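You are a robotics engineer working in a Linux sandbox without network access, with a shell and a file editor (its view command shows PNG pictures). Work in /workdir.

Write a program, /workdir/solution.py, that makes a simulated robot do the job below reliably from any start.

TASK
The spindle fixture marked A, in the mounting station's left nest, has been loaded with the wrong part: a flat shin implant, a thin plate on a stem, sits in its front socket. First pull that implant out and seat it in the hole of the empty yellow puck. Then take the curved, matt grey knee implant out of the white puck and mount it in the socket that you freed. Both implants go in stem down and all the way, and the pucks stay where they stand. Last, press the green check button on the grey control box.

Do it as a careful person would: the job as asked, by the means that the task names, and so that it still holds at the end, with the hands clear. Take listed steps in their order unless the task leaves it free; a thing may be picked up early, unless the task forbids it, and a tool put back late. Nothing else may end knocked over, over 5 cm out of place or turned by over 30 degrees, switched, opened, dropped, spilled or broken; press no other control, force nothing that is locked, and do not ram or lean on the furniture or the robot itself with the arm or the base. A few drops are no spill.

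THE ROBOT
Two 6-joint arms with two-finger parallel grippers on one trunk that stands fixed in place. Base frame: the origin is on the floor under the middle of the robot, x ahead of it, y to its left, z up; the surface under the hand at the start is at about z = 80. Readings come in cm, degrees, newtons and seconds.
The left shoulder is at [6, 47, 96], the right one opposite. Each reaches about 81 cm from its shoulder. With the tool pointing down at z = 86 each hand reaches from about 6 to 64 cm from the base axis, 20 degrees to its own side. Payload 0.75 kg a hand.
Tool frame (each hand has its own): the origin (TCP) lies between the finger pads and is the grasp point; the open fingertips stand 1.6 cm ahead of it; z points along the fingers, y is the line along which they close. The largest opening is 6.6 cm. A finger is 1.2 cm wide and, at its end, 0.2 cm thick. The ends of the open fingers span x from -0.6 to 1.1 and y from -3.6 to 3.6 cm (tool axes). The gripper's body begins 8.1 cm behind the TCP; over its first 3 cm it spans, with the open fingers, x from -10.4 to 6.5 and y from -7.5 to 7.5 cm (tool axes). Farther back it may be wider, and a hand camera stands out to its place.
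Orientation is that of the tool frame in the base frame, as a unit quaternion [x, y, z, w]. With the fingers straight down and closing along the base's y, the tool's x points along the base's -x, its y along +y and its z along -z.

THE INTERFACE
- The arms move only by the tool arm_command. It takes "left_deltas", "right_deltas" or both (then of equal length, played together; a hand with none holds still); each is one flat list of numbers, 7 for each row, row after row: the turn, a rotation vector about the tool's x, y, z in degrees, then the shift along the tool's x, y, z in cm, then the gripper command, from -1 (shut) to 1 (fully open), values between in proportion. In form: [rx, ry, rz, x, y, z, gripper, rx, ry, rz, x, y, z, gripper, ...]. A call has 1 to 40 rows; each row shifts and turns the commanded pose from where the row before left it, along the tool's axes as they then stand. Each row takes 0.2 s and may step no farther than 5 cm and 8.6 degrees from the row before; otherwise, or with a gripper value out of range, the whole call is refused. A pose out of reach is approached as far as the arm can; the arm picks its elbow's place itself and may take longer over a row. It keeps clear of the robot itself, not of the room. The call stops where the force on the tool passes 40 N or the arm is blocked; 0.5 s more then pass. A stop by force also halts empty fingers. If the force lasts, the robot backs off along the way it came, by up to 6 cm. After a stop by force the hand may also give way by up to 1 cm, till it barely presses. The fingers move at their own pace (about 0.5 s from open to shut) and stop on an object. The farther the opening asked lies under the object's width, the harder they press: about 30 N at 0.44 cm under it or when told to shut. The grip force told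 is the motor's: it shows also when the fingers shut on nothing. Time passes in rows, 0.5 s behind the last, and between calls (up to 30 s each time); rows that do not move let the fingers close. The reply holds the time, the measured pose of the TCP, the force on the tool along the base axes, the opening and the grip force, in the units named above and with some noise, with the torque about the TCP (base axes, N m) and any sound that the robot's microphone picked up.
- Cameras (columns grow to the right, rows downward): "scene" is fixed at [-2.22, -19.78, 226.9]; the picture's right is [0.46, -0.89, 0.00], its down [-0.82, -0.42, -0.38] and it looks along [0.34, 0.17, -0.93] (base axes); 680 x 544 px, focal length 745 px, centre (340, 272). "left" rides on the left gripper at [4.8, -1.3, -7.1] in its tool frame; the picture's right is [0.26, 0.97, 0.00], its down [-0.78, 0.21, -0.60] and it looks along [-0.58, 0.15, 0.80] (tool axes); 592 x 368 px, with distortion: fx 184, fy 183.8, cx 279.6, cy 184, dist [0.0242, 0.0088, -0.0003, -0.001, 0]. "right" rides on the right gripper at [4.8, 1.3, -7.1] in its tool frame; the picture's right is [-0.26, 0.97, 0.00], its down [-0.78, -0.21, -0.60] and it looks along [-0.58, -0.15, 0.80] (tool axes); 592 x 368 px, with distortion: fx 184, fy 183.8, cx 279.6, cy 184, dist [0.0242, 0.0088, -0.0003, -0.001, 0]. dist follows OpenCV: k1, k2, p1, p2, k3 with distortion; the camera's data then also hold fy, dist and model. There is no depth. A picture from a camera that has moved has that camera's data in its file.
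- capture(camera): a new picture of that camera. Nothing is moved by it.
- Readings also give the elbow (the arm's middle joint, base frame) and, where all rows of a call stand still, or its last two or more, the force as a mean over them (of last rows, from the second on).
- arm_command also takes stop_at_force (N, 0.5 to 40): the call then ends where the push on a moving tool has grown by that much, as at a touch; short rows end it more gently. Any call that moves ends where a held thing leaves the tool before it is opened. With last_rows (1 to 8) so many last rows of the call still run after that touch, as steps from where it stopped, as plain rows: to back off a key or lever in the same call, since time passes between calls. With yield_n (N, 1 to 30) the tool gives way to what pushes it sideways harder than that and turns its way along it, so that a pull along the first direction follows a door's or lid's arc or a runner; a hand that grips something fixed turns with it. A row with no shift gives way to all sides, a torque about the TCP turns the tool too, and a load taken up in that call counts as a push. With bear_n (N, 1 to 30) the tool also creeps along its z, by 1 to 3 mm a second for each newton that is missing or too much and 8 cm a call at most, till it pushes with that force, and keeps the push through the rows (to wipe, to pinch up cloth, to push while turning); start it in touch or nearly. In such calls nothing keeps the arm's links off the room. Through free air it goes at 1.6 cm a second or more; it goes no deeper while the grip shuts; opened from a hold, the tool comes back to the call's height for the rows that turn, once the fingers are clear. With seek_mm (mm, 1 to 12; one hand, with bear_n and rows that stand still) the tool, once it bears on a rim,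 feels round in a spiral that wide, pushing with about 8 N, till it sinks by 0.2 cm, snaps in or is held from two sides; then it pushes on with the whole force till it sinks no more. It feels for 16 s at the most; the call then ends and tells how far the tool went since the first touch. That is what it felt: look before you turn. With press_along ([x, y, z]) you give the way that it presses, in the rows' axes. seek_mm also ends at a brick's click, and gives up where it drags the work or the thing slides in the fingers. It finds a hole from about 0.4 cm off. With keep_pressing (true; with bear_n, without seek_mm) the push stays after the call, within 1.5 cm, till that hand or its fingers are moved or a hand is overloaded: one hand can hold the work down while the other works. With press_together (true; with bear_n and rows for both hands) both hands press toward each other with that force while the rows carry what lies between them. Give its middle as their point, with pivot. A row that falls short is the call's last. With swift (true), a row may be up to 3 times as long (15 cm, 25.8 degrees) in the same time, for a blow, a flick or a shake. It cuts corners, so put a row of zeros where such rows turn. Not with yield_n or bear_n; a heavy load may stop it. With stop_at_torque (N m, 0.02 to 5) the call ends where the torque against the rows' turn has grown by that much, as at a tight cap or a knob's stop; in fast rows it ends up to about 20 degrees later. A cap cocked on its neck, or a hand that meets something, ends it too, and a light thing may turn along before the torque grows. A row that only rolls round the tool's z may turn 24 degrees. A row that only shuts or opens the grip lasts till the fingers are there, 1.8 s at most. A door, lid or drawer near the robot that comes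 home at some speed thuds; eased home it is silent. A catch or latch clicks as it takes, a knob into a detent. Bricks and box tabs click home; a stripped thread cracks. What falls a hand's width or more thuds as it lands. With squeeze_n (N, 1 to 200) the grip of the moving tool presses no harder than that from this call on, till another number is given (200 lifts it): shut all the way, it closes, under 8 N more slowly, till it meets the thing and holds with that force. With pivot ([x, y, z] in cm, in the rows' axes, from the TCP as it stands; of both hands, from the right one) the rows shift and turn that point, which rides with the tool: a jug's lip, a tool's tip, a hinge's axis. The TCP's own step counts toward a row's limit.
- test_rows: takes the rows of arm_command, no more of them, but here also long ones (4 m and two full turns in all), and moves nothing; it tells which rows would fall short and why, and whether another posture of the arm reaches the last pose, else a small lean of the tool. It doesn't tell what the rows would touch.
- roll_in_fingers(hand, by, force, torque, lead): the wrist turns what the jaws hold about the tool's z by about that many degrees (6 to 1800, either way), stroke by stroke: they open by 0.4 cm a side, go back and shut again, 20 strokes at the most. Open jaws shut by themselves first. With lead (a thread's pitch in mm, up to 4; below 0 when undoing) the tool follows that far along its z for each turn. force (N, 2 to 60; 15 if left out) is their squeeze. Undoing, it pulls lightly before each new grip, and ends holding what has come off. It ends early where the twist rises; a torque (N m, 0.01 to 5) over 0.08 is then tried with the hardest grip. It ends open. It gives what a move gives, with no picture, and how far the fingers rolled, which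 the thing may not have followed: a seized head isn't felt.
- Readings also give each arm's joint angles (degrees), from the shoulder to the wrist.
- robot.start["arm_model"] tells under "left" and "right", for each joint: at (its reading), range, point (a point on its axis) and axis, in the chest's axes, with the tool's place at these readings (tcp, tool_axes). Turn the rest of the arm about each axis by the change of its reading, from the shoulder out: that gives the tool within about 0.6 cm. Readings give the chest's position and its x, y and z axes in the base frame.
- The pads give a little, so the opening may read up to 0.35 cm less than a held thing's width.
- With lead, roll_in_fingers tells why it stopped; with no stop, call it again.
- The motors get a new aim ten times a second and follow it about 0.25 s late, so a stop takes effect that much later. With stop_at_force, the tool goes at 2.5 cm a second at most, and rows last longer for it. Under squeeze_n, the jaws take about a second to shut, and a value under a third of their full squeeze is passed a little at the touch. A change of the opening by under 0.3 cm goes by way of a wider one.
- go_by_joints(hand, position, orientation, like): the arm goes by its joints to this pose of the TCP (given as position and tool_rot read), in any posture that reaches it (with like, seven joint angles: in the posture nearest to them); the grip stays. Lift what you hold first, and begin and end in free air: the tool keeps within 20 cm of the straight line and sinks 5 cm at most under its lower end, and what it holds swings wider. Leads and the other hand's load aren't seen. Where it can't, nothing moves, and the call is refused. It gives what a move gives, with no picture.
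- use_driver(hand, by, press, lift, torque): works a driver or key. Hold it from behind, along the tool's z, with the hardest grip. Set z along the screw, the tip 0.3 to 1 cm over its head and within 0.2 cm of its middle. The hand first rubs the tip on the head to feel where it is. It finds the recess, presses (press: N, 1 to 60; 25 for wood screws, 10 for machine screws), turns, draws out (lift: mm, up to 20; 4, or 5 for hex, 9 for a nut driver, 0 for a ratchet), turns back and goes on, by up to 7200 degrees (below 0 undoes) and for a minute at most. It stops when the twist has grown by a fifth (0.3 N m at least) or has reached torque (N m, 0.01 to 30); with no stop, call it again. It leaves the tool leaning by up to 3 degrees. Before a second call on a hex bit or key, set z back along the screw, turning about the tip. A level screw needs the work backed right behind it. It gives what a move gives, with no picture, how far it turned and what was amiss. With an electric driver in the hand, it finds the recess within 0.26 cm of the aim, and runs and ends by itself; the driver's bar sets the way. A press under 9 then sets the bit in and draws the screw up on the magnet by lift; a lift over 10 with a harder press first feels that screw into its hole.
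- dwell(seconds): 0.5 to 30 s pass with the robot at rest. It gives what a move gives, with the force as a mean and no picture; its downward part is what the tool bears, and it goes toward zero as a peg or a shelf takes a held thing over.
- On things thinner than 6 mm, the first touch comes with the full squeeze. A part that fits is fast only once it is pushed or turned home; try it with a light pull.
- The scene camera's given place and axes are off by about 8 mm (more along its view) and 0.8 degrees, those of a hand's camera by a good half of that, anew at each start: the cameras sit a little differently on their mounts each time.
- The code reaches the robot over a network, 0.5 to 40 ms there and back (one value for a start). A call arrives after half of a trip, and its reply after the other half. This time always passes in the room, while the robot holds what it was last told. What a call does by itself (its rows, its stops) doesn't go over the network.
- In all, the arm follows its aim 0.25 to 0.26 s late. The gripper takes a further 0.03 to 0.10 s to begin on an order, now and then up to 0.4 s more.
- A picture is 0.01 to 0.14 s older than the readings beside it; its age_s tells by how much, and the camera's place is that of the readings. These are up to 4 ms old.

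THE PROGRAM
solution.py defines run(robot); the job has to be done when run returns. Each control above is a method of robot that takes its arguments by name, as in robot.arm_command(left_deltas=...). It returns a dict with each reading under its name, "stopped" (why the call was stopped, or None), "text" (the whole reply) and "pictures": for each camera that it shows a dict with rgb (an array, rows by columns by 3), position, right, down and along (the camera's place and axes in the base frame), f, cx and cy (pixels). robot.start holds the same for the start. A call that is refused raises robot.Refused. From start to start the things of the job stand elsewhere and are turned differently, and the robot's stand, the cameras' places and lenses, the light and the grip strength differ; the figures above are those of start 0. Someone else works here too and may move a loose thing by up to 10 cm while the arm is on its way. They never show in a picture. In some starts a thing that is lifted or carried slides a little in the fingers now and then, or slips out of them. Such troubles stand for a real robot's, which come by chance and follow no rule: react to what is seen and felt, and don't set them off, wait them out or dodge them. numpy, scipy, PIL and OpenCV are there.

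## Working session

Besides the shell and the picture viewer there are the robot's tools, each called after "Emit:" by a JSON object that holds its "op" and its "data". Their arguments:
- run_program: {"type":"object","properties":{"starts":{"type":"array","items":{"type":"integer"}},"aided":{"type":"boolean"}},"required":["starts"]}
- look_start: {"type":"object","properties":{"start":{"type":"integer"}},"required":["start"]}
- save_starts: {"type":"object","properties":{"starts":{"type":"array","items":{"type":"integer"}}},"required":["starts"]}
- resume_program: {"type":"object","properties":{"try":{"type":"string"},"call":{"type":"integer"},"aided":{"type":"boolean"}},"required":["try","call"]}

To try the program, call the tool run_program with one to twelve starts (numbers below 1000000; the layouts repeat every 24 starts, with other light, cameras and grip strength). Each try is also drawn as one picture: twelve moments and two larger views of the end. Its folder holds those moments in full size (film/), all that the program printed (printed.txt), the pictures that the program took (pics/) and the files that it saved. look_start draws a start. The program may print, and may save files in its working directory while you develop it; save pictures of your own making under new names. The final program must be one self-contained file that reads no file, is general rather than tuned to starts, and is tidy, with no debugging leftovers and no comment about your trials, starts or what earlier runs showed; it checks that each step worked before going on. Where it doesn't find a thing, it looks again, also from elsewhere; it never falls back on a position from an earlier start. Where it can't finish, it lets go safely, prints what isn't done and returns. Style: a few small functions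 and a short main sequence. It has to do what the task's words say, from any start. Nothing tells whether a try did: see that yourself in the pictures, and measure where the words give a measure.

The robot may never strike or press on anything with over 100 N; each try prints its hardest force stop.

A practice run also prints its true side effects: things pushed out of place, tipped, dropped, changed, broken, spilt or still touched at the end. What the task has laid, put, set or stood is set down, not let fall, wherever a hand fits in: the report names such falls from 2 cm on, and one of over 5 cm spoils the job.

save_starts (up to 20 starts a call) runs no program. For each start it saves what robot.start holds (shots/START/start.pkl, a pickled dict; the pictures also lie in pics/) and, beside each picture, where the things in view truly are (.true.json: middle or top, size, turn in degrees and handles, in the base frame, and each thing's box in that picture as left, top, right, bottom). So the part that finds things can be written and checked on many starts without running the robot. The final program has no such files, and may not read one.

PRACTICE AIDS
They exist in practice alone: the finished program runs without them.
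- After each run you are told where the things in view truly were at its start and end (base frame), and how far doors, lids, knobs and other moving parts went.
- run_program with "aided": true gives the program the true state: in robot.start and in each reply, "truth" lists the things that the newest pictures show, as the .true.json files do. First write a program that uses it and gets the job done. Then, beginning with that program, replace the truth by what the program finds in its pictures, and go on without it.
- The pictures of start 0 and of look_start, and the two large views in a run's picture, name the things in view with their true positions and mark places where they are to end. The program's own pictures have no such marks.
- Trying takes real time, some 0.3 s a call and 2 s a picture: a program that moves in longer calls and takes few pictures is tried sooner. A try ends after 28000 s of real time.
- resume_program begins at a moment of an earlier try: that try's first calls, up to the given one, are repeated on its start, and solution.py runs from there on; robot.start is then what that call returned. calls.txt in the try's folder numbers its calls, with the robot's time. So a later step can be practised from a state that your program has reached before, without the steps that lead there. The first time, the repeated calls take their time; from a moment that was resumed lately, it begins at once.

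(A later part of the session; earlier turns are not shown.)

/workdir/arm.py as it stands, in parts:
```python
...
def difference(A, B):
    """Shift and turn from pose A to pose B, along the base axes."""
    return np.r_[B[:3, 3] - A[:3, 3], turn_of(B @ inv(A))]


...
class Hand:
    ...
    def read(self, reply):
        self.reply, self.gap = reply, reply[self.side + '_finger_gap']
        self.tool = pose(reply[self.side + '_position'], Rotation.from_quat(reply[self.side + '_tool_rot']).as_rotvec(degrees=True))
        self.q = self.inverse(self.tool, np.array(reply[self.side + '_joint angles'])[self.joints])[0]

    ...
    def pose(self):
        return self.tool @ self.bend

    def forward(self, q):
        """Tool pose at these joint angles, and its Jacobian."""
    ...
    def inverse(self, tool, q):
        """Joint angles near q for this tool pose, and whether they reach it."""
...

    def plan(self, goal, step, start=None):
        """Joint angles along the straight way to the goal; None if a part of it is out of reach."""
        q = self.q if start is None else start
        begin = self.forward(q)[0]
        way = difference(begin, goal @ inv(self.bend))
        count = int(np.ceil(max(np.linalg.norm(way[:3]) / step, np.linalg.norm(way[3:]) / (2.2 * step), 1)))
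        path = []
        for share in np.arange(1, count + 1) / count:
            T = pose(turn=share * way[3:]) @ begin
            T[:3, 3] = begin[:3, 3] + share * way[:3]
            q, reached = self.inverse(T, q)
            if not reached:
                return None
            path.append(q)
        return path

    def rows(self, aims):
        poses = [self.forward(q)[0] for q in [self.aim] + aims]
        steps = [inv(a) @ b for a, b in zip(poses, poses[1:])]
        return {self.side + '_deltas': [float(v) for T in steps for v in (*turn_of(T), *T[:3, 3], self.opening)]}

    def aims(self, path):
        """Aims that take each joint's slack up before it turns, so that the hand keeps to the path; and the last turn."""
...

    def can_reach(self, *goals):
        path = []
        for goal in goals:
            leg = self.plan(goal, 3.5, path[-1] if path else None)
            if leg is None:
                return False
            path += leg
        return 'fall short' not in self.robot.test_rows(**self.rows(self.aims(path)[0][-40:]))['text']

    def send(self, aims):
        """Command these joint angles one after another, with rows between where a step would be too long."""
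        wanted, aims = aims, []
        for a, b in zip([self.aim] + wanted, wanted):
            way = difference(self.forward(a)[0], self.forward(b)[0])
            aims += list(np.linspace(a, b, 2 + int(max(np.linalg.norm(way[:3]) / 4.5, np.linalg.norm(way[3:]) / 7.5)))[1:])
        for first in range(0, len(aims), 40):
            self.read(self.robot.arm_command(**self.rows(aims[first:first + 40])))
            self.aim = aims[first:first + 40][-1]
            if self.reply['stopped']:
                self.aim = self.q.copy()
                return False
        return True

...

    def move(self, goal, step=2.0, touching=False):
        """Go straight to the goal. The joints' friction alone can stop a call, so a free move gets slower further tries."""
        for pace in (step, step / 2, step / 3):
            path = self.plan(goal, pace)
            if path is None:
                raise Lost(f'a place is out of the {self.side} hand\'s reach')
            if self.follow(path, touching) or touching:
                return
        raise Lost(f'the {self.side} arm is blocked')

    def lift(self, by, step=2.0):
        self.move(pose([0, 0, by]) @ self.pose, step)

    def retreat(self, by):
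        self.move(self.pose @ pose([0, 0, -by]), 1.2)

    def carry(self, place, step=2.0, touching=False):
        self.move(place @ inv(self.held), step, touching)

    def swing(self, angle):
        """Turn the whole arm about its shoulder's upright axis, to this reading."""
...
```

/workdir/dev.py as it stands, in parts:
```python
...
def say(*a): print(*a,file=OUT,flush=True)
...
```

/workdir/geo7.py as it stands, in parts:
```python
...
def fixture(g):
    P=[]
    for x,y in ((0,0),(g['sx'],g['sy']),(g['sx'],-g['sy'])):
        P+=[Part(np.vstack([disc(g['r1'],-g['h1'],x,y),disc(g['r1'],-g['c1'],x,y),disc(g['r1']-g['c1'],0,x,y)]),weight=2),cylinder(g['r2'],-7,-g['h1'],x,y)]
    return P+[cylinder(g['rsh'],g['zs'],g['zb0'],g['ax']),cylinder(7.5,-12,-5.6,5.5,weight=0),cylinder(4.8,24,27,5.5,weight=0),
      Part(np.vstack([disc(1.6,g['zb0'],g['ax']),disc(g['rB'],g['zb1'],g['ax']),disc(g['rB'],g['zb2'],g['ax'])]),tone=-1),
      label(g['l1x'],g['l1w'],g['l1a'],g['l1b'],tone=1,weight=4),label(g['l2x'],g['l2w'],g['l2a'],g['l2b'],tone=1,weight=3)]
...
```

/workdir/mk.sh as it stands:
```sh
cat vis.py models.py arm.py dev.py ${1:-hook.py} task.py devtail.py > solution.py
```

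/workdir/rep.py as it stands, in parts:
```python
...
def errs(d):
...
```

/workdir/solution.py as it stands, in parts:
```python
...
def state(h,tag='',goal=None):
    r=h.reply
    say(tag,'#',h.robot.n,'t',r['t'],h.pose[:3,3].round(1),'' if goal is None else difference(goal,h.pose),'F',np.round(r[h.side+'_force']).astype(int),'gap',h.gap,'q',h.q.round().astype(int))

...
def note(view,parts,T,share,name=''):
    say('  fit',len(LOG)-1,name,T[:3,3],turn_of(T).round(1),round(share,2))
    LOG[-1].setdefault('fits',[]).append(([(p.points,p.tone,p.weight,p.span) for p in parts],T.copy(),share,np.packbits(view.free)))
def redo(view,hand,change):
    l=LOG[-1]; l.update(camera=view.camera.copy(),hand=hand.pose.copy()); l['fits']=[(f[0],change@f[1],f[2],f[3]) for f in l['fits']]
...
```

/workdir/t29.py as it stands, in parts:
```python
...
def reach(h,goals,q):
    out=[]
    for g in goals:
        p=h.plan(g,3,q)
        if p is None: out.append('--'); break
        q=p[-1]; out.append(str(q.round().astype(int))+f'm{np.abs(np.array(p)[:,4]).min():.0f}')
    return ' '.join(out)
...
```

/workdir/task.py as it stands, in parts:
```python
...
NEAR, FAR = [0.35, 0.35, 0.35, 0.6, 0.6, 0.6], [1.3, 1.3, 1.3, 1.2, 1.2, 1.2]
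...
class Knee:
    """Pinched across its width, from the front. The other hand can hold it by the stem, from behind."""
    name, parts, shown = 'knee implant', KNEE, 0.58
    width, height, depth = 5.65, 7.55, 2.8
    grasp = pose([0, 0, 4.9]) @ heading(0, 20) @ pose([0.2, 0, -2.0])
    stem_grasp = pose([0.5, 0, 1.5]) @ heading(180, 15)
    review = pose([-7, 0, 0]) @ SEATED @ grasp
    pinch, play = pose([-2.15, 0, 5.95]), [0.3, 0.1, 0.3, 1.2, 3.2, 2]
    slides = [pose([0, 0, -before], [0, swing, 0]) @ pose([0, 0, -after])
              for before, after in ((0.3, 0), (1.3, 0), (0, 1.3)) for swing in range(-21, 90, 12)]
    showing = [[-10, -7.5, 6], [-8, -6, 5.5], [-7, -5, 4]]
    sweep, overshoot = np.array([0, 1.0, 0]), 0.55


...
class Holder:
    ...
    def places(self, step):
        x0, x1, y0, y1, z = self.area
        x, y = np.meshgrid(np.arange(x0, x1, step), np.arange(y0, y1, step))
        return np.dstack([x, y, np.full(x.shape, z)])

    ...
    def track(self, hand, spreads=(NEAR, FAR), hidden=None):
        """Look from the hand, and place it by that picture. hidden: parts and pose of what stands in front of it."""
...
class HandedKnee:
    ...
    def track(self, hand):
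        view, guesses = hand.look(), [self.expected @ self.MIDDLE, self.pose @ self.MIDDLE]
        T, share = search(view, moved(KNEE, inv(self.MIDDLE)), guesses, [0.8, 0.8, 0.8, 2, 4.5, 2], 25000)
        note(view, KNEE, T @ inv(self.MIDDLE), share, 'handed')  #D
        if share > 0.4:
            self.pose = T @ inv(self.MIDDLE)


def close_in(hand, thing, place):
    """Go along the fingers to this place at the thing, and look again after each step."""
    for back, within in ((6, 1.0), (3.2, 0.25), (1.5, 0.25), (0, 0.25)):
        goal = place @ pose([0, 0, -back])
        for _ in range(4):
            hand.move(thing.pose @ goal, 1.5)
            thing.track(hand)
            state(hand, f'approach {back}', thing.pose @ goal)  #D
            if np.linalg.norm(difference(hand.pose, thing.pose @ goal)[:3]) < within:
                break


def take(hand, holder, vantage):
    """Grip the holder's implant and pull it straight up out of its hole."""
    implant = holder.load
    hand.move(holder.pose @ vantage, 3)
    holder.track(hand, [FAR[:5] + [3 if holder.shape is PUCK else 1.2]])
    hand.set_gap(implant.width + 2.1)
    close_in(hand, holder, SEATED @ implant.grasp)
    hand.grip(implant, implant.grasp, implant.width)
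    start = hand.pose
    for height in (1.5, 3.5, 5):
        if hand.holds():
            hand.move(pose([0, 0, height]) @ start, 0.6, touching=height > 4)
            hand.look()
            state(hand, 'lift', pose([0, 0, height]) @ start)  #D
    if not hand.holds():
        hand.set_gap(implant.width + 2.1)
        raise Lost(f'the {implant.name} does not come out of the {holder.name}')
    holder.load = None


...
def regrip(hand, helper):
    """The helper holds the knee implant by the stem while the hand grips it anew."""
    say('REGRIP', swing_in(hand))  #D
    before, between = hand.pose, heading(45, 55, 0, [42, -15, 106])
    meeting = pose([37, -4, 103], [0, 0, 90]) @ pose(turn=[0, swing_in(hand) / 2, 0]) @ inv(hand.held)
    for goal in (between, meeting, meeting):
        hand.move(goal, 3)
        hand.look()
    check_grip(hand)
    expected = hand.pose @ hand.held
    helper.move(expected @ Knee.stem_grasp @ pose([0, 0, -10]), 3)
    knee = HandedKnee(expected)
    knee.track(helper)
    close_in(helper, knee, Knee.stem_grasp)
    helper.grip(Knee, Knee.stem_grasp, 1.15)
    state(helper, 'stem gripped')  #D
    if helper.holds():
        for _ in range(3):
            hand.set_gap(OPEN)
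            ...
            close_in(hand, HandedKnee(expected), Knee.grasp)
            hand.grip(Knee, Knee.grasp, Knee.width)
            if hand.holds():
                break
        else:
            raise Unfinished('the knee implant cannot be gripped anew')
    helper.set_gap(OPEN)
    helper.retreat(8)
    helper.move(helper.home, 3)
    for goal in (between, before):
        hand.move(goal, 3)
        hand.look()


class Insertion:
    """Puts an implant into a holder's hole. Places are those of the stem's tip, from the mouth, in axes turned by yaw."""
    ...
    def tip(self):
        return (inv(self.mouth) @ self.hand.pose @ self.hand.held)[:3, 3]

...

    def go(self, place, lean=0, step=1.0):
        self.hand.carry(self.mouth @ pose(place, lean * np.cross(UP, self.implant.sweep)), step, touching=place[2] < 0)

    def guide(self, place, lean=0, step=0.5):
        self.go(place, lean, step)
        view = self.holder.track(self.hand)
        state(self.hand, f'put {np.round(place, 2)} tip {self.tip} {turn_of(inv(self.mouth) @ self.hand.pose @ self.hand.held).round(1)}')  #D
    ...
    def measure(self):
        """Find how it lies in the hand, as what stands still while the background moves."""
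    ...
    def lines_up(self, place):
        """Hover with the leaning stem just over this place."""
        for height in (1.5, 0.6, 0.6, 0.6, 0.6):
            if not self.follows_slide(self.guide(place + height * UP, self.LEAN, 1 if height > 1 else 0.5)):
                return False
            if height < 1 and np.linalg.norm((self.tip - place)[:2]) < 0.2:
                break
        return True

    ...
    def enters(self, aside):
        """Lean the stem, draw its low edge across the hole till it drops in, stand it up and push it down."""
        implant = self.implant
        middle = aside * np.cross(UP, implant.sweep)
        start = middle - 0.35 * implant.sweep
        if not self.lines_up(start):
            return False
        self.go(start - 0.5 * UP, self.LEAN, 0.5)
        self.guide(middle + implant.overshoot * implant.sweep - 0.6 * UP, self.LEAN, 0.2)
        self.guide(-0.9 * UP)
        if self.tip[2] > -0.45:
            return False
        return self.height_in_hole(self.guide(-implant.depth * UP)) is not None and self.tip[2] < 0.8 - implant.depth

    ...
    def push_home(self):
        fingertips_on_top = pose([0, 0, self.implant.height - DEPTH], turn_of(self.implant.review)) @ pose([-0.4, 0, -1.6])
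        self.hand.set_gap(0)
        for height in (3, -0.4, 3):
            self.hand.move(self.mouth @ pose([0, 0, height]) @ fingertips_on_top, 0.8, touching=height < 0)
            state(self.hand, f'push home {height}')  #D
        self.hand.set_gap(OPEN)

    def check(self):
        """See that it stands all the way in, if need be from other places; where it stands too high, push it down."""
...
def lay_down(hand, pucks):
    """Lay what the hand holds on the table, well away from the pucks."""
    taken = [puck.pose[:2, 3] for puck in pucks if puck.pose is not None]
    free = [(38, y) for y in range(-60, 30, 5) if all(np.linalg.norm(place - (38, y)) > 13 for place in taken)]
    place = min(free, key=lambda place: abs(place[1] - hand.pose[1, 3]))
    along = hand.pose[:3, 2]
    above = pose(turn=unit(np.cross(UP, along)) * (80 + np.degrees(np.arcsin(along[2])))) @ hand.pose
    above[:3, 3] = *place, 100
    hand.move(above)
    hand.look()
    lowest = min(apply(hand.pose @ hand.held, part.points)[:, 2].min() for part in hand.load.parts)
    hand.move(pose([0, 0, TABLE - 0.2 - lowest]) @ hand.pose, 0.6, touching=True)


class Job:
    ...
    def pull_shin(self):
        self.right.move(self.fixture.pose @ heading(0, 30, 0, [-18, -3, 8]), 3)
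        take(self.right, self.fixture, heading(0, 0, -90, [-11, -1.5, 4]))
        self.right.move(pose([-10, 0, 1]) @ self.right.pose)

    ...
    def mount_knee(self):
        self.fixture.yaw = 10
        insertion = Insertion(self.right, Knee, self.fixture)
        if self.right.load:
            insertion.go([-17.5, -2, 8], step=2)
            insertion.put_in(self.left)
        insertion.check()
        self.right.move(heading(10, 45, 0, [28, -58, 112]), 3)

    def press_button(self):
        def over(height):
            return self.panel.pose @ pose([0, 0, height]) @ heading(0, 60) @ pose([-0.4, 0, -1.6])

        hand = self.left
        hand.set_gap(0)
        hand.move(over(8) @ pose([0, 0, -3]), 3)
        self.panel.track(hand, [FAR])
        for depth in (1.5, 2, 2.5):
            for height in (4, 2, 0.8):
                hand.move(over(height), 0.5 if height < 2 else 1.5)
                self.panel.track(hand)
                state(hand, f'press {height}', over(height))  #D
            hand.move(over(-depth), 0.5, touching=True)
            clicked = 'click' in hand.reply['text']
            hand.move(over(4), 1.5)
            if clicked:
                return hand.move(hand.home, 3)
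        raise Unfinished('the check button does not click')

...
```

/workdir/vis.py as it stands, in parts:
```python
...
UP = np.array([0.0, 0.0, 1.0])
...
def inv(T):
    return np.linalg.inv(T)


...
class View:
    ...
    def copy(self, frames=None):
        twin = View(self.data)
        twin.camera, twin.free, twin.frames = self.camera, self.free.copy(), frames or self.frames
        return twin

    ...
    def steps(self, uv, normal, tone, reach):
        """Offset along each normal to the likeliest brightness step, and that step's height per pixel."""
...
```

```bash
cd /workdir && cat > t31.py <<'E'
import sys
from rep import *
np.set_printoptions(suppress=True,linewidth=220,precision=2)
w=sys.argv[1]
for r in sys.argv[2:]:
  for d in sorted(glob.glob(f'runs/{r}_start*')):
    try: v=errs(d).get(w)
    except Exception: continue
    if v is None: continue
    for i in range(1,len(v)-1):
        if abs(v[i,3]+0.6)<0.01:
            def true(r):
                t=r[9:12].copy(); 
                if w=='knee': t[1]-=3.9*np.sin(np.radians(r[8])); t[0]+=0.05
                else: t[0]-=2.6*np.sin(np.radians(r[8]))
                return t
            print(d[5:].ljust(12),'OK  ' if v[i+1,14]<-0.45 else 'FAIL','hover',v[i-1,12:15],'swept est',v[i,12:15],'true',true(v[i]),'tilt',v[i,7],'then',v[i+1,12:15])
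E
python t31.py knee 025 027 030 031 034 035
```

```text
025_start13  OK   hover [-0.   -0.32  0.19] swept est [ 0.15 -0.09 -0.51] true [ 0.19 -0.06 -0.7 ] tilt 13.0 then [ 0.13  0.09 -1.94]
025_start18  OK   hover [ 0.07 -0.28  0.39] swept est [ 0.09  0.02 -0.28] true [ 0.09 -0.03 -0.5 ] tilt 12.0 then [ 0.    0.02 -1.45]
025_start19  OK   hover [ 0.13 -0.27  0.43] swept est [-0.02 -0.04 -0.45] true [-0.01  0.01 -0.6 ] tilt 12.0 then [-0.04  0.04 -1.51]
025_start20  OK   hover [ 0.09 -0.22  0.29] swept est [ 0.08 -0.02 -0.47] true [ 0.09 -0.02 -0.7 ] tilt 12.0 then [ 0.15  0.01 -1.49]
025_start21  OK   hover [ 0.15 -0.39  0.74] swept est [ 0.02 -0.07 -0.54] true [ 0.09 -0.04 -0.8 ] tilt 12.0 then [ 0.1   0.08 -1.7 ]
027_start14  OK   hover [ 0.03 -0.28  0.78] swept est [ 0.11 -0.19 -0.89] true [-0.03 -0.1  -1.  ] tilt 12.0 then [ 0.2  -0.12 -1.63]
027_start22  OK   hover [-0.   -0.26  0.32] swept est [-0.03 -0.03 -0.57] true [-0.01 -0.01 -0.7 ] tilt 12.0 then [ 0.05  0.11 -1.97]
027_start23  OK   hover [ 0.15 -0.32  0.71] swept est [ 0.03  0.   -0.37] true [ 0.09 -0.02 -0.6 ] tilt 12.0 then [ 0.06 -0.02 -1.72]
027_start25  OK   hover [ 0.03 -0.33  0.36] swept est [ 0.06 -0.06 -0.52] true [ 0.09 -0.03 -0.7 ] tilt 12.0 then [ 0.1   0.01 -1.38]
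027_start26  FAIL hover [ 0.08 -0.29  0.58] swept est [ 0.26 -0.23  0.31] true [ 0.04 -0.34  0.  ] tilt 13.0 then [ 0.15 -0.18  0.23]
027_start26  OK   hover [ 0.08 -0.29  0.66] swept est [ 0.18  0.02 -0.4 ] true [ 0.09 -0.01 -0.6 ] tilt 12.0 then [ 0.13 -0.02 -2.07]
027_start27  OK   hover [ 0.15 -0.22  0.8 ] swept est [-0.01 -0.07 -0.68] true [-0.03 -0.11 -0.8 ] tilt 12.0 then [ 0.13 -0.08 -1.73]
030_start24  OK   hover [ 0.02 -0.42  0.28] swept est [ 0.1  -0.   -0.39] true [ 0.09 -0.04 -0.6 ] tilt 12.0 then [ 0.08 -0.07 -1.62]
031_start29  OK   hover [ 0.13 -0.4   0.2 ] swept est [ 0.07  0.06 -0.15] true [-0.01 -0.   -0.4 ] tilt 12.0 then [ 0.05  0.03 -1.2 ]
031_start32  OK   hover [ 0.1  -0.19  0.6 ] swept est [ 0.03 -0.17 -0.93] true [-0.03 -0.14 -1.  ] tilt 13.0 then [ 0.2   0.01 -2.04]
031_start33  OK   hover [ 0.01 -0.21  0.45] swept est [ 0.24  0.03 -0.42] true [ 0.19 -0.07 -0.7 ] tilt 12.0 then [ 0.32  0.02 -1.82]
034_start28  OK   hover [ 0.07 -0.37  0.69] swept est [ 0.09 -0.08 -0.45] true [-0.11  0.   -0.6 ] tilt 13.0 then [ 0.12  0.02 -1.77]
034_start31  OK   hover [ 0.15 -0.24  0.76] swept est [ 0.04  0.68 -0.49] true [-1.14  0.52 -1.3 ] tilt 30.0 then [-0.13  0.36 -2.12]
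034_start31  OK   hover [ 0.22 -0.11  0.68] swept est [ 0.32  0.07 -0.25] true [ 0.19 -0.05 -0.6 ] tilt 13.0 then [ 0.1   0.05 -1.89]
034_start33  OK   hover [ 0.19 -0.29  0.76] swept est [ 0.11 -0.11 -0.77] true [ 0.09 -0.06 -1.  ] tilt 12.0 then [ 0.04  0.07 -1.98]
034_start39  OK   hover [-0.02 -0.34  0.51] swept est [ 0.13 -0.02 -0.43] true [ 0.09 -0.03 -0.7 ] tilt 12.0 then [ 0.07  0.01 -1.65]
034_start42  FAIL hover [ 0.14 -0.25  0.43] swept est [0.11 0.28 0.18] true [-0.15  0.37  0.  ] tilt 12.0 then [-0.12  0.32  0.04]
034_start42  FAIL hover [ 0.14 -0.3   0.3 ] swept est [0.1  0.08 0.3 ] true [-0.11  0.02  0.  ] tilt 12.0 then [-0.07  0.02  0.17]
034_start42  FAIL hover [ 0.17 -0.36  0.79] swept est [0.24 0.1  0.4 ] true [-0.09  0.13  0.  ] tilt 13.0 then [0.05 0.09 0.24]
034_start42  OK   hover [ 0.31 -0.19  0.37] swept est [ 0.43  0.02 -0.37] true [ 0.11  0.02 -0.6 ] tilt 13.0 then [ 0.12 -0.02 -1.66]
035_start31  OK   hover [ 0.01 -0.36  0.57] swept est [ 0.19  0.02 -0.37] true [ 0.19 -0.06 -0.7 ] tilt 12.0 then [ 0.23  0.03 -1.92]
035_start34  OK   hover [ 0.01 -0.26  0.23] swept est [ 0.    0.03 -0.24] true [-0.01  0.01 -0.5 ] tilt 12.0 then [ 0.04  0.13 -1.64]
035_start35  FAIL hover [-0.03 -0.43  0.17] swept est [0.   0.53 0.18] true [-0.02  0.56  0.  ] tilt 11.0 then [-0.13  0.3   0.07]
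035_start35  OK   hover [ 0.13 -0.37  0.16] swept est [ 0.12  0.01 -0.21] true [ 0.09 -0.03 -0.4 ] tilt 12.0 then [ 0.02 -0.04 -1.79]
035_start36  OK   hover [ 0.02 -0.23  0.58] swept est [ 0.21 -0.07 -0.74] true [ 0.17 -0.13 -1.  ] tilt 12.0 then [ 0.1  -0.02 -1.57]
035_start37  OK   hover [ 0.19 -0.31  0.2 ] swept est [ 0.1   0.07 -0.03] true [ 0.11  0.08 -0.2 ] tilt 12.0 then [ 0.1  -0.03 -1.56]
035_start42  FAIL hover [ 0.1  -0.29  0.19] swept est [0.15 0.55 0.25] true [0.08 0.5  0.  ] tilt 12.0 then [-0.03  0.28  0.09]
035_start42  FAIL hover [-0.01 -0.39  0.33] swept est [-0.03  0.44  0.23] true [-0.14  0.44  0.  ] tilt 12.0 then [-0.24  0.4   0.13]
035_start42  OK   hover [ 0.12 -0.33  0.54] swept est [ 0.08  0.   -0.28] true [ 0.09 -0.03 -0.5 ] tilt 12.0 then [ 0.07  0.03 -1.93]
```

```bash
cd /workdir && python - <<'E'
s=open('arm.py').read()
old=s[s.index("    def plan("):s.index("    def rows(")]
new='''    def plan(self, goals, step):
        """Joint angles along straight ways from goal to goal; None if a part of them is out of reach."""
        q, path = self.q, []
        for goal in goals:
            begin = self.forward(q)[0]
            way = difference(begin, goal @ inv(self.bend))
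            count = int(np.ceil(max(np.linalg.norm(way[:3]) / step, np.linalg.norm(way[3:]) / (2.2 * step), 1)))
            for share in np.arange(1, count + 1) / count:
                T = pose(turn=share * way[3:]) @ begin
                T[:3, 3] = begin[:3, 3] + share * way[:3]
                q, reached = self.inverse(T, q)
                if not reached:
                    return None
                path.append(q)
        return path

'''
s=s.replace(old,new)
old=s[s.index("    def can_reach("):s.index("    def send(")]
new='''    def can_reach(self, *goals):
        path = self.plan(goals, 3.5)
        return path is not None and 'fall short' not in self.robot.test_rows(**self.rows(self.aims(path)[0][-40:]))['text']

'''
s=s.replace(old,new)
s=s.replace('''    def move(self, goal, step=2.0, touching=False):
        """Go straight to the goal.''','''    def move(self, *goals, step=2.0, touching=False):
        """Go straight to each goal.''').replace("path = self.plan(goal, pace)","path = self.plan(goals, pace)")
s=s.replace("self.move(pose([0, 0, by]) @ self.pose, step)","self.move(pose([0, 0, by]) @ self.pose, step=step)")
s=s.replace("self.move(self.pose @ pose([0, 0, -by]), 1.2)","self.move(self.pose @ pose([0, 0, -by]), step=1.2)")
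s=s.replace('''    def carry(self, place, step=2.0, touching=False):
        self.move(place @ inv(self.held), step, touching)

''','')
open('arm.py','w').write(s)

import re
s=open('task.py').read()
for a,b in [("hand.move(thing.pose @ goal, 1.5)","hand.move(thing.pose @ goal, step=1.5)"),
 ("hand.move(holder.pose @ vantage, 3)","hand.move(holder.pose @ vantage, step=3)"),
 ("@ start, 0.6, touching=height > 4)","@ start, step=0.6, touching=height > 4)"),
 ("hand.move(goal, 3)","hand.move(goal, step=3)"),
 ("pose([0, 0, -10]), 3)","pose([0, 0, -10]), step=3)"),
 ("helper.move(helper.home, 3)","helper.move(helper.home, step=3)"),
 ("fingertips_on_top, 0.8, touching","fingertips_on_top, step=0.8, touching"),
 ("@ hand.pose, 0.6, touching=True)","@ hand.pose, step=0.6, touching=True)"),
 ("[-18, -3, 8]), 3)","[-18, -3, 8]), step=3)"),
 ("[28, -58, 112]), 3)","[28, -58, 112]), step=3)"),
 ("pose([0, 0, -3]), 3)","pose([0, 0, -3]), step=3)"),
 ("hand.move(over(height), 0.5 if","hand.move(over(height), step=0.5 if"),
 ("hand.move(over(-depth), 0.5, touching","hand.move(over(-depth), step=0.5, touching"),
 ("hand.move(over(4), 1.5)","hand.move(over(4), step=1.5)"),
 ("hand.move(hand.home, 3)","hand.move(hand.home, step=3)"),
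 ('''    def go(self, place, lean=0, step=1.0):
        self.hand.carry(self.mouth @ pose(place, lean * np.cross(UP, self.implant.sweep)), step, touching=place[2] < 0)

    def guide(self, place, lean=0, step=0.5):
        self.go(place, lean, step)
''','''    def go(self, *places, lean=0, step=1.0):
        goals = [self.mouth @ pose(place, lean * np.cross(UP, self.implant.sweep)) @ inv(self.hand.held) for place in places]
        self.hand.move(*goals, step=step, touching=places[-1][2] < 0)

    def guide(self, *places, lean=0, step=0.5):
        self.go(*places, lean=lean, step=step)
        place = places[-1]  #D
'''),
 ("self.guide(place + height * UP, self.LEAN, 1 if height > 1 else 0.5)","self.guide(place + height * UP, lean=self.LEAN, step=1 if height > 1 else 0.5)"),
 ('''        self.go(start - 0.5 * UP, self.LEAN, 0.5)
        self.guide(middle + implant.overshoot * implant.sweep - 0.6 * UP, self.LEAN, 0.2)
''','''        self.guide(start - 0.45 * UP, middle + implant.overshoot * implant.sweep - 0.6 * UP, lean=self.LEAN, step=0.2)
'''),
 ("np.array([0, 1.0, 0]), 0.55","np.array([0, 1.0, 0]), 0.8"),
 ]:
    assert a in s,a
    s=s.replace(a,b)
open('task.py','w').write(s)
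E
grep -n "\.move(" task.py arm.py | grep -v "step=" 
cat > hook_peck.py <<'E'
def hook(job, steps):
    def pecks(ins):
        imp=ins.implant
        for n in range(14):
            if n%5==0:
                ins.measure()
                if ins.swung: regrip(ins.hand,job.left); ins.measure()
                if imp is Knee: ins.go([-3,0,2.4]); ins.holder.track(ins.hand,[FAR])
            start=-0.35*imp.sweep
            if not ins.lines_up(start): continue
            if n%2:
                ins.go(start-0.5*UP,lean=12,step=0.5); ins.guide((0.55 if imp is Knee else 0.35)*imp.sweep-0.6*UP,lean=12,step=0.2)
            else: ins.guide(start-0.45*UP,imp.overshoot*imp.sweep-0.6*UP,lean=12,step=0.2)
            a=ins.tip; ins.guide(-0.9*UP)
            say('PECK',imp.name,'old' if n%2 else 'new',a,ins.tip,ins.tip[2]<-0.45)
            ins.hand.lift(max(2.3-ins.tip[2],0.5),0.6)
    def knee():
        job.fixture.yaw=10; ins=Insertion(job.right,Knee,job.fixture); ins.go([-17.5,-2,8],step=2); pecks(ins)
    return steps[:3]+[('x',knee,job.right,job.fixture)]
E
sh mk.sh hook_peck.py && python -c "import solution" ; rm -f dev.txt
```

```text
task.py:295:            self.hand.move(self.mouth @ pose([0, aside, 0]) @ self.implant.review)
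task.py:333:    hand.move(above)
task.py:379:        self.right.move(pose([-10, 0, 1]) @ self.right.pose)
```

Emit:
{"op": "run_program", "data": {"starts": [42,35,38,46], "aided": true}}

```text
start 42: the program ran to its end; ended at 489 s after 311 calls; force stops 0; side effects: casting is still touched; picture: runs/036_start42/film.png
truly, at the start (base frame, cm): flat shin implant middle [69.4, -14.0, 105.6], turned -90.0 degrees; yellow puck socket top [37.0, -26.7, 82.0], turned 56.0 degrees; matt knee implant middle [44.0, -6.0, 85.9], turned -90.0 degrees; fixture A socket 1 top [69.5, -14.0, 103.0], turned -90.0 degrees; check button middle [61.7, 40.0, 86.8], slid to -0.0 (shut 0.0, open 0.5); carrier puck middle [37.0, -26.7, 82.3], turned 56.0 degrees; turn button middle [61.7, 45.5, 86.8], slid to -0.0 (shut 0.0, open 0.5); nest selector switch middle [62.0, 51.5, 87.1], turned to -40.0 degrees (shut -40.0, open 40.0); emergency stop button middle [62.7, 57.8, 88.7], slid to 0.0 (shut 0.0, open 0.9)
truly, at the end (base frame, cm): flat shin implant middle [37.1, -26.9, 84.6], turned -113.0 degrees; matt knee implant middle [68.9, -13.6, 111.3], turned -81.0 degrees; fixture A socket 1 top [69.5, -14.0, 103.0], turned -90.0 degrees; check button middle [61.7, 40.0, 86.8], slid to -0.0 (shut 0.0, open 0.5); spindle fixture middle [75.0, -14.0, 119.0], turned -90.0 degrees; left turning nest middle [75.0, -14.0, 95.9], turned to -0.2 degrees (shut 0.0, open 360.0); catch tray middle [60.5, -15.0, 80.7], turned -90.0 degrees; spindle fixture middle [86.5, 16.0, 101.0], turned -70.0 degrees; right turning nest middle [75.0, -46.0, 95.9], turned to 0.0 degrees (shut 0.0, open 360.0); hold-down plate middle [75.2, -14.0, 152.3], slid to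 -0.0 (shut 0.0, open 8.0); carrier puck middle [44.0, -5.9, 82.3], turned -90.0 degrees; turn button middle [61.7, 45.5, 86.8], slid to -0.0 (shut 0.0, open 0.5); nest selector switch middle [62.0, 51.5, 87.1], turned to -40.0 degrees (shut -40.0, open 40.0); emergency stop button middle [62.7, 57.8, 88.7], slid to 0.0 (shut 0.0, open 0.9)
truly, parts that move: check button slides from 0 (shut) to 5 (open) mm: -0 at the start, -0 to -0 on the way, -0 at the end; turn button slides from 0 (shut) to 5 (open) mm: -0 at the start, -0 to -0 on the way, -0 at the end; nest selector switch turns from -40 (shut) to 40 (open) degrees: -40 at the start, -40 to -40 on the way, -40 at the end; emergency stop button slides from 0 (shut) to 9 (open) mm: 0 at the start, 0 to 0 on the way, 0 at the end; left turning nest turns from 0 (shut) to 360 (open) degrees: -0 at the start, -0.2 to -0 on the way, -0.2 at the end; right turning nest turns from 0 (shut) to 360 (open) degrees: 0 at the start, 0 to 0 on the way, 0 at the end; hold-down plate slides from 0 (shut) to 80 (open) mm: -0 at the start, -0 to -0 on the way, -0 at the end; middle table drawer slides from 0 (shut) to 380 (open) mm: 0 at the start, 0 to 0 on the way, 0 at the end

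start 35: the program ran to its end; ended at 350 s after 233 calls; force stops 0; side effects: casting is still touched; picture: runs/036_start35/film.png
truly, at the start (base frame, cm): flat shin implant middle [69.4, -14.0, 105.6], turned -90.0 degrees; yellow puck socket top [41.5, -29.9, 82.0], turned 54.0 degrees; matt knee implant middle [44.0, -6.0, 85.9], turned -90.0 degrees; check button middle [61.7, 40.0, 86.8], slid to -0.0 (shut 0.0, open 0.5); carrier puck middle [41.5, -29.9, 82.3], turned 54.0 degrees; turn button middle [61.7, 45.5, 86.8], slid to -0.0 (shut 0.0, open 0.5); nest selector switch middle [62.0, 51.5, 87.1], turned to -40.0 degrees (shut -40.0, open 40.0); emergency stop button middle [62.7, 57.8, 88.7], slid to 0.0 (shut 0.0, open 0.9)
truly, at the end (base frame, cm): flat shin implant middle [41.5, -30.1, 84.6], turned -119.0 degrees; matt knee implant middle [69.6, -13.9, 111.7], turned -80.0 degrees; check button middle [61.7, 40.0, 86.8], slid to -0.0 (shut 0.0, open 0.5); spindle fixture middle [75.0, -14.0, 119.0], turned -90.0 degrees; left turning nest middle [75.0, -14.0, 95.9], turned to -0.2 degrees (shut 0.0, open 360.0); catch tray middle [60.5, -15.0, 80.7], turned -90.0 degrees; right turning nest middle [75.0, -46.0, 95.9], turned to 0.0 degrees (shut 0.0, open 360.0); spindle fixture middle [86.5, 16.0, 101.0], turned -70.0 degrees; hold-down plate middle [75.2, -14.0, 152.3], slid to -0.0 (shut 0.0, open 8.0); carrier puck middle [44.0, -6.0, 82.3], turned -90.0 degrees; turn button middle [61.7, 45.5, 86.8], slid to -0.0 (shut 0.0, open 0.5); nest selector switch middle [62.0, 51.5, 87.1], turned to -40.0 degrees (shut -40.0, open 40.0); emergency stop button middle [62.7, 57.8, 88.7], slid to 0.0 (shut 0.0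, open 0.9); carrier puck middle [41.6, -30.3, 82.3], turned 54.0 degrees
truly, parts that move: check button slides from 0 (shut) to 5 (open) mm: -0 at the start, -0 to -0 on the way, -0 at the end; turn button slides from 0 (shut) to 5 (open) mm: -0 at the start, -0 to -0 on the way, -0 at the end; nest selector switch turns from -40 (shut) to 40 (open) degrees: -40 at the start, -40 to -40 on the way, -40 at the end; emergency stop button slides from 0 (shut) to 9 (open) mm: 0 at the start, 0 to 0 on the way, 0 at the end; left turning nest turns from 0 (shut) to 360 (open) degrees: -0 at the start, -0.2 to -0 on the way, -0.2 at the end; right turning nest turns from 0 (shut) to 360 (open) degrees: 0 at the start, 0 to 0 on the way, 0 at the end; middle table drawer slides from 0 (shut) to 380 (open) mm: 0 at the start, 0 to 0 on the way, 0 at the end; hold-down plate slides from 0 (shut) to 80 (open) mm: -0 at the start, -0 to -0 on the way, -0 at the end

start 38: the program ran to its end; ended at 353 s after 227 calls; force stops 0; side effects: casting is still touched; picture: runs/036_start38/film.png
truly, at the start (base frame, cm): flat shin implant middle [74.4, -24.0, 105.6], turned -90.0 degrees; yellow puck socket top [41.9, -40.0, 82.0], turned -118.0 degrees; matt knee implant middle [49.0, -16.0, 85.9], turned -90.0 degrees; check button middle [66.7, 30.0, 86.8], slid to -0.0 (shut 0.0, open 0.5); carrier puck middle [41.9, -40.0, 82.3], turned -118.0 degrees
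truly, at the end (base frame, cm): flat shin implant middle [42.2, -40.2, 84.6], turned -130.0 degrees; matt knee implant middle [74.6, -24.0, 111.6], turned -79.0 degrees; check button middle [66.7, 30.0, 86.8], slid to -0.0 (shut 0.0, open 0.5); spindle fixture middle [80.0, -24.0, 119.0], turned -90.0 degrees; left turning nest middle [80.0, -24.0, 95.9], turned to -0.2 degrees (shut 0.0, open 360.0); catch tray middle [65.5, -25.0, 80.7], turned -90.0 degrees; right turning nest middle [80.0, -56.0, 95.9], turned to 0.0 degrees (shut 0.0, open 360.0); spindle fixture middle [91.5, 6.0, 101.0], turned -70.0 degrees; hold-down plate middle [80.2, -24.0, 152.3], slid to -0.0 (shut 0.0, open 8.0); carrier puck middle [49.0, -16.0, 82.3], turned -90.0 degrees
truly, parts that move: check button slides from 0 (shut) to 5 (open) mm: -0 at the start, -0 to -0 on the way, -0 at the end; left turning nest turns from 0 (shut) to 360 (open) degrees: -0 at the start, -0.2 to -0 on the way, -0.2 at the end; right turning nest turns from 0 (shut) to 360 (open) degrees: 0 at the start, 0 to 0 on the way, 0 at the end; middle table drawer slides from 0 (shut) to 380 (open) mm: 0 at the start, 0 to 0 on the way, 0 at the end; hold-down plate slides from 0 (shut) to 80 (open) mm: -0 at the start, -0 to -0 on the way, -0 at the end; main switch turns from 0 (shut) to 90 (open) degrees: 90 at the start, 90 to 90 on the way, 90 at the end; left table drawer slides from 0 (shut) to 380 (open) mm: 0 at the start, 0 to 0 on the way, 0 at the end

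start 46: the program ran to its end; ended at 351 s after 229 calls; force stops 0; side effects: casting is still touched; picture: runs/036_start46/film.png
truly, at the start (base frame, cm): flat shin implant middle [74.4, -24.0, 105.6], turned -90.0 degrees; yellow puck socket top [47.0, -40.5, 82.0], turned -165.0 degrees; matt knee implant middle [49.0, -16.0, 85.9], turned -90.0 degrees; fixture A socket 1 top [74.5, -24.0, 103.0], turned -90.0 degrees; check button middle [66.7, 30.0, 86.8], slid to -0.0 (shut 0.0, open 0.5); carrier puck middle [47.0, -40.5, 82.3], turned -165.0 degrees
truly, at the end (base frame, cm): flat shin implant middle [47.0, -40.8, 84.6], turned -123.0 degrees; matt knee implant middle [74.8, -24.0, 111.2], turned -81.0 degrees; check button middle [66.7, 30.0, 86.8], slid to -0.0 (shut 0.0, open 0.5); spindle fixture middle [80.0, -24.0, 119.0], turned -90.0 degrees; left turning nest middle [80.0, -24.0, 95.9], turned to -0.2 degrees (shut 0.0, open 360.0); catch tray middle [65.5, -25.0, 80.7], turned -90.0 degrees; right turning nest middle [80.0, -56.0, 95.9], turned to 0.0 degrees (shut 0.0, open 360.0); spindle fixture middle [91.5, 6.0, 101.0], turned -70.0 degrees; hold-down plate middle [80.2, -24.0, 152.3], slid to -0.0 (shut 0.0, open 8.0); carrier puck middle [49.0, -16.0, 82.3], turned -90.0 degrees; carrier puck middle [47.0, -41.0, 82.3], turned -164.0 degrees
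truly, parts that move: check button slides from 0 (shut) to 5 (open) mm: -0 at the start, -0 to -0 on the way, -0 at the end; left turning nest turns from 0 (shut) to 360 (open) degrees: -0 at the start, -0.2 to -0 on the way, -0.2 at the end; right turning nest turns from 0 (shut) to 360 (open) degrees: 0 at the start, 0 to 0 on the way, 0 at the end; middle table drawer slides from 0 (shut) to 380 (open) mm: 0 at the start, 0 to 0 on the way, 0 at the end; hold-down plate slides from 0 (shut) to 80 (open) mm: -0 at the start, -0 to -0 on the way, -0 at the end; main switch turns from 0 (shut) to 90 (open) degrees: 90 at the start, 90 to 90 on the way, 90 at the end; left table drawer slides from 0 (shut) to 380 (open) mm: 0 at the start, 0 to 0 on the way, 0 at the end
```

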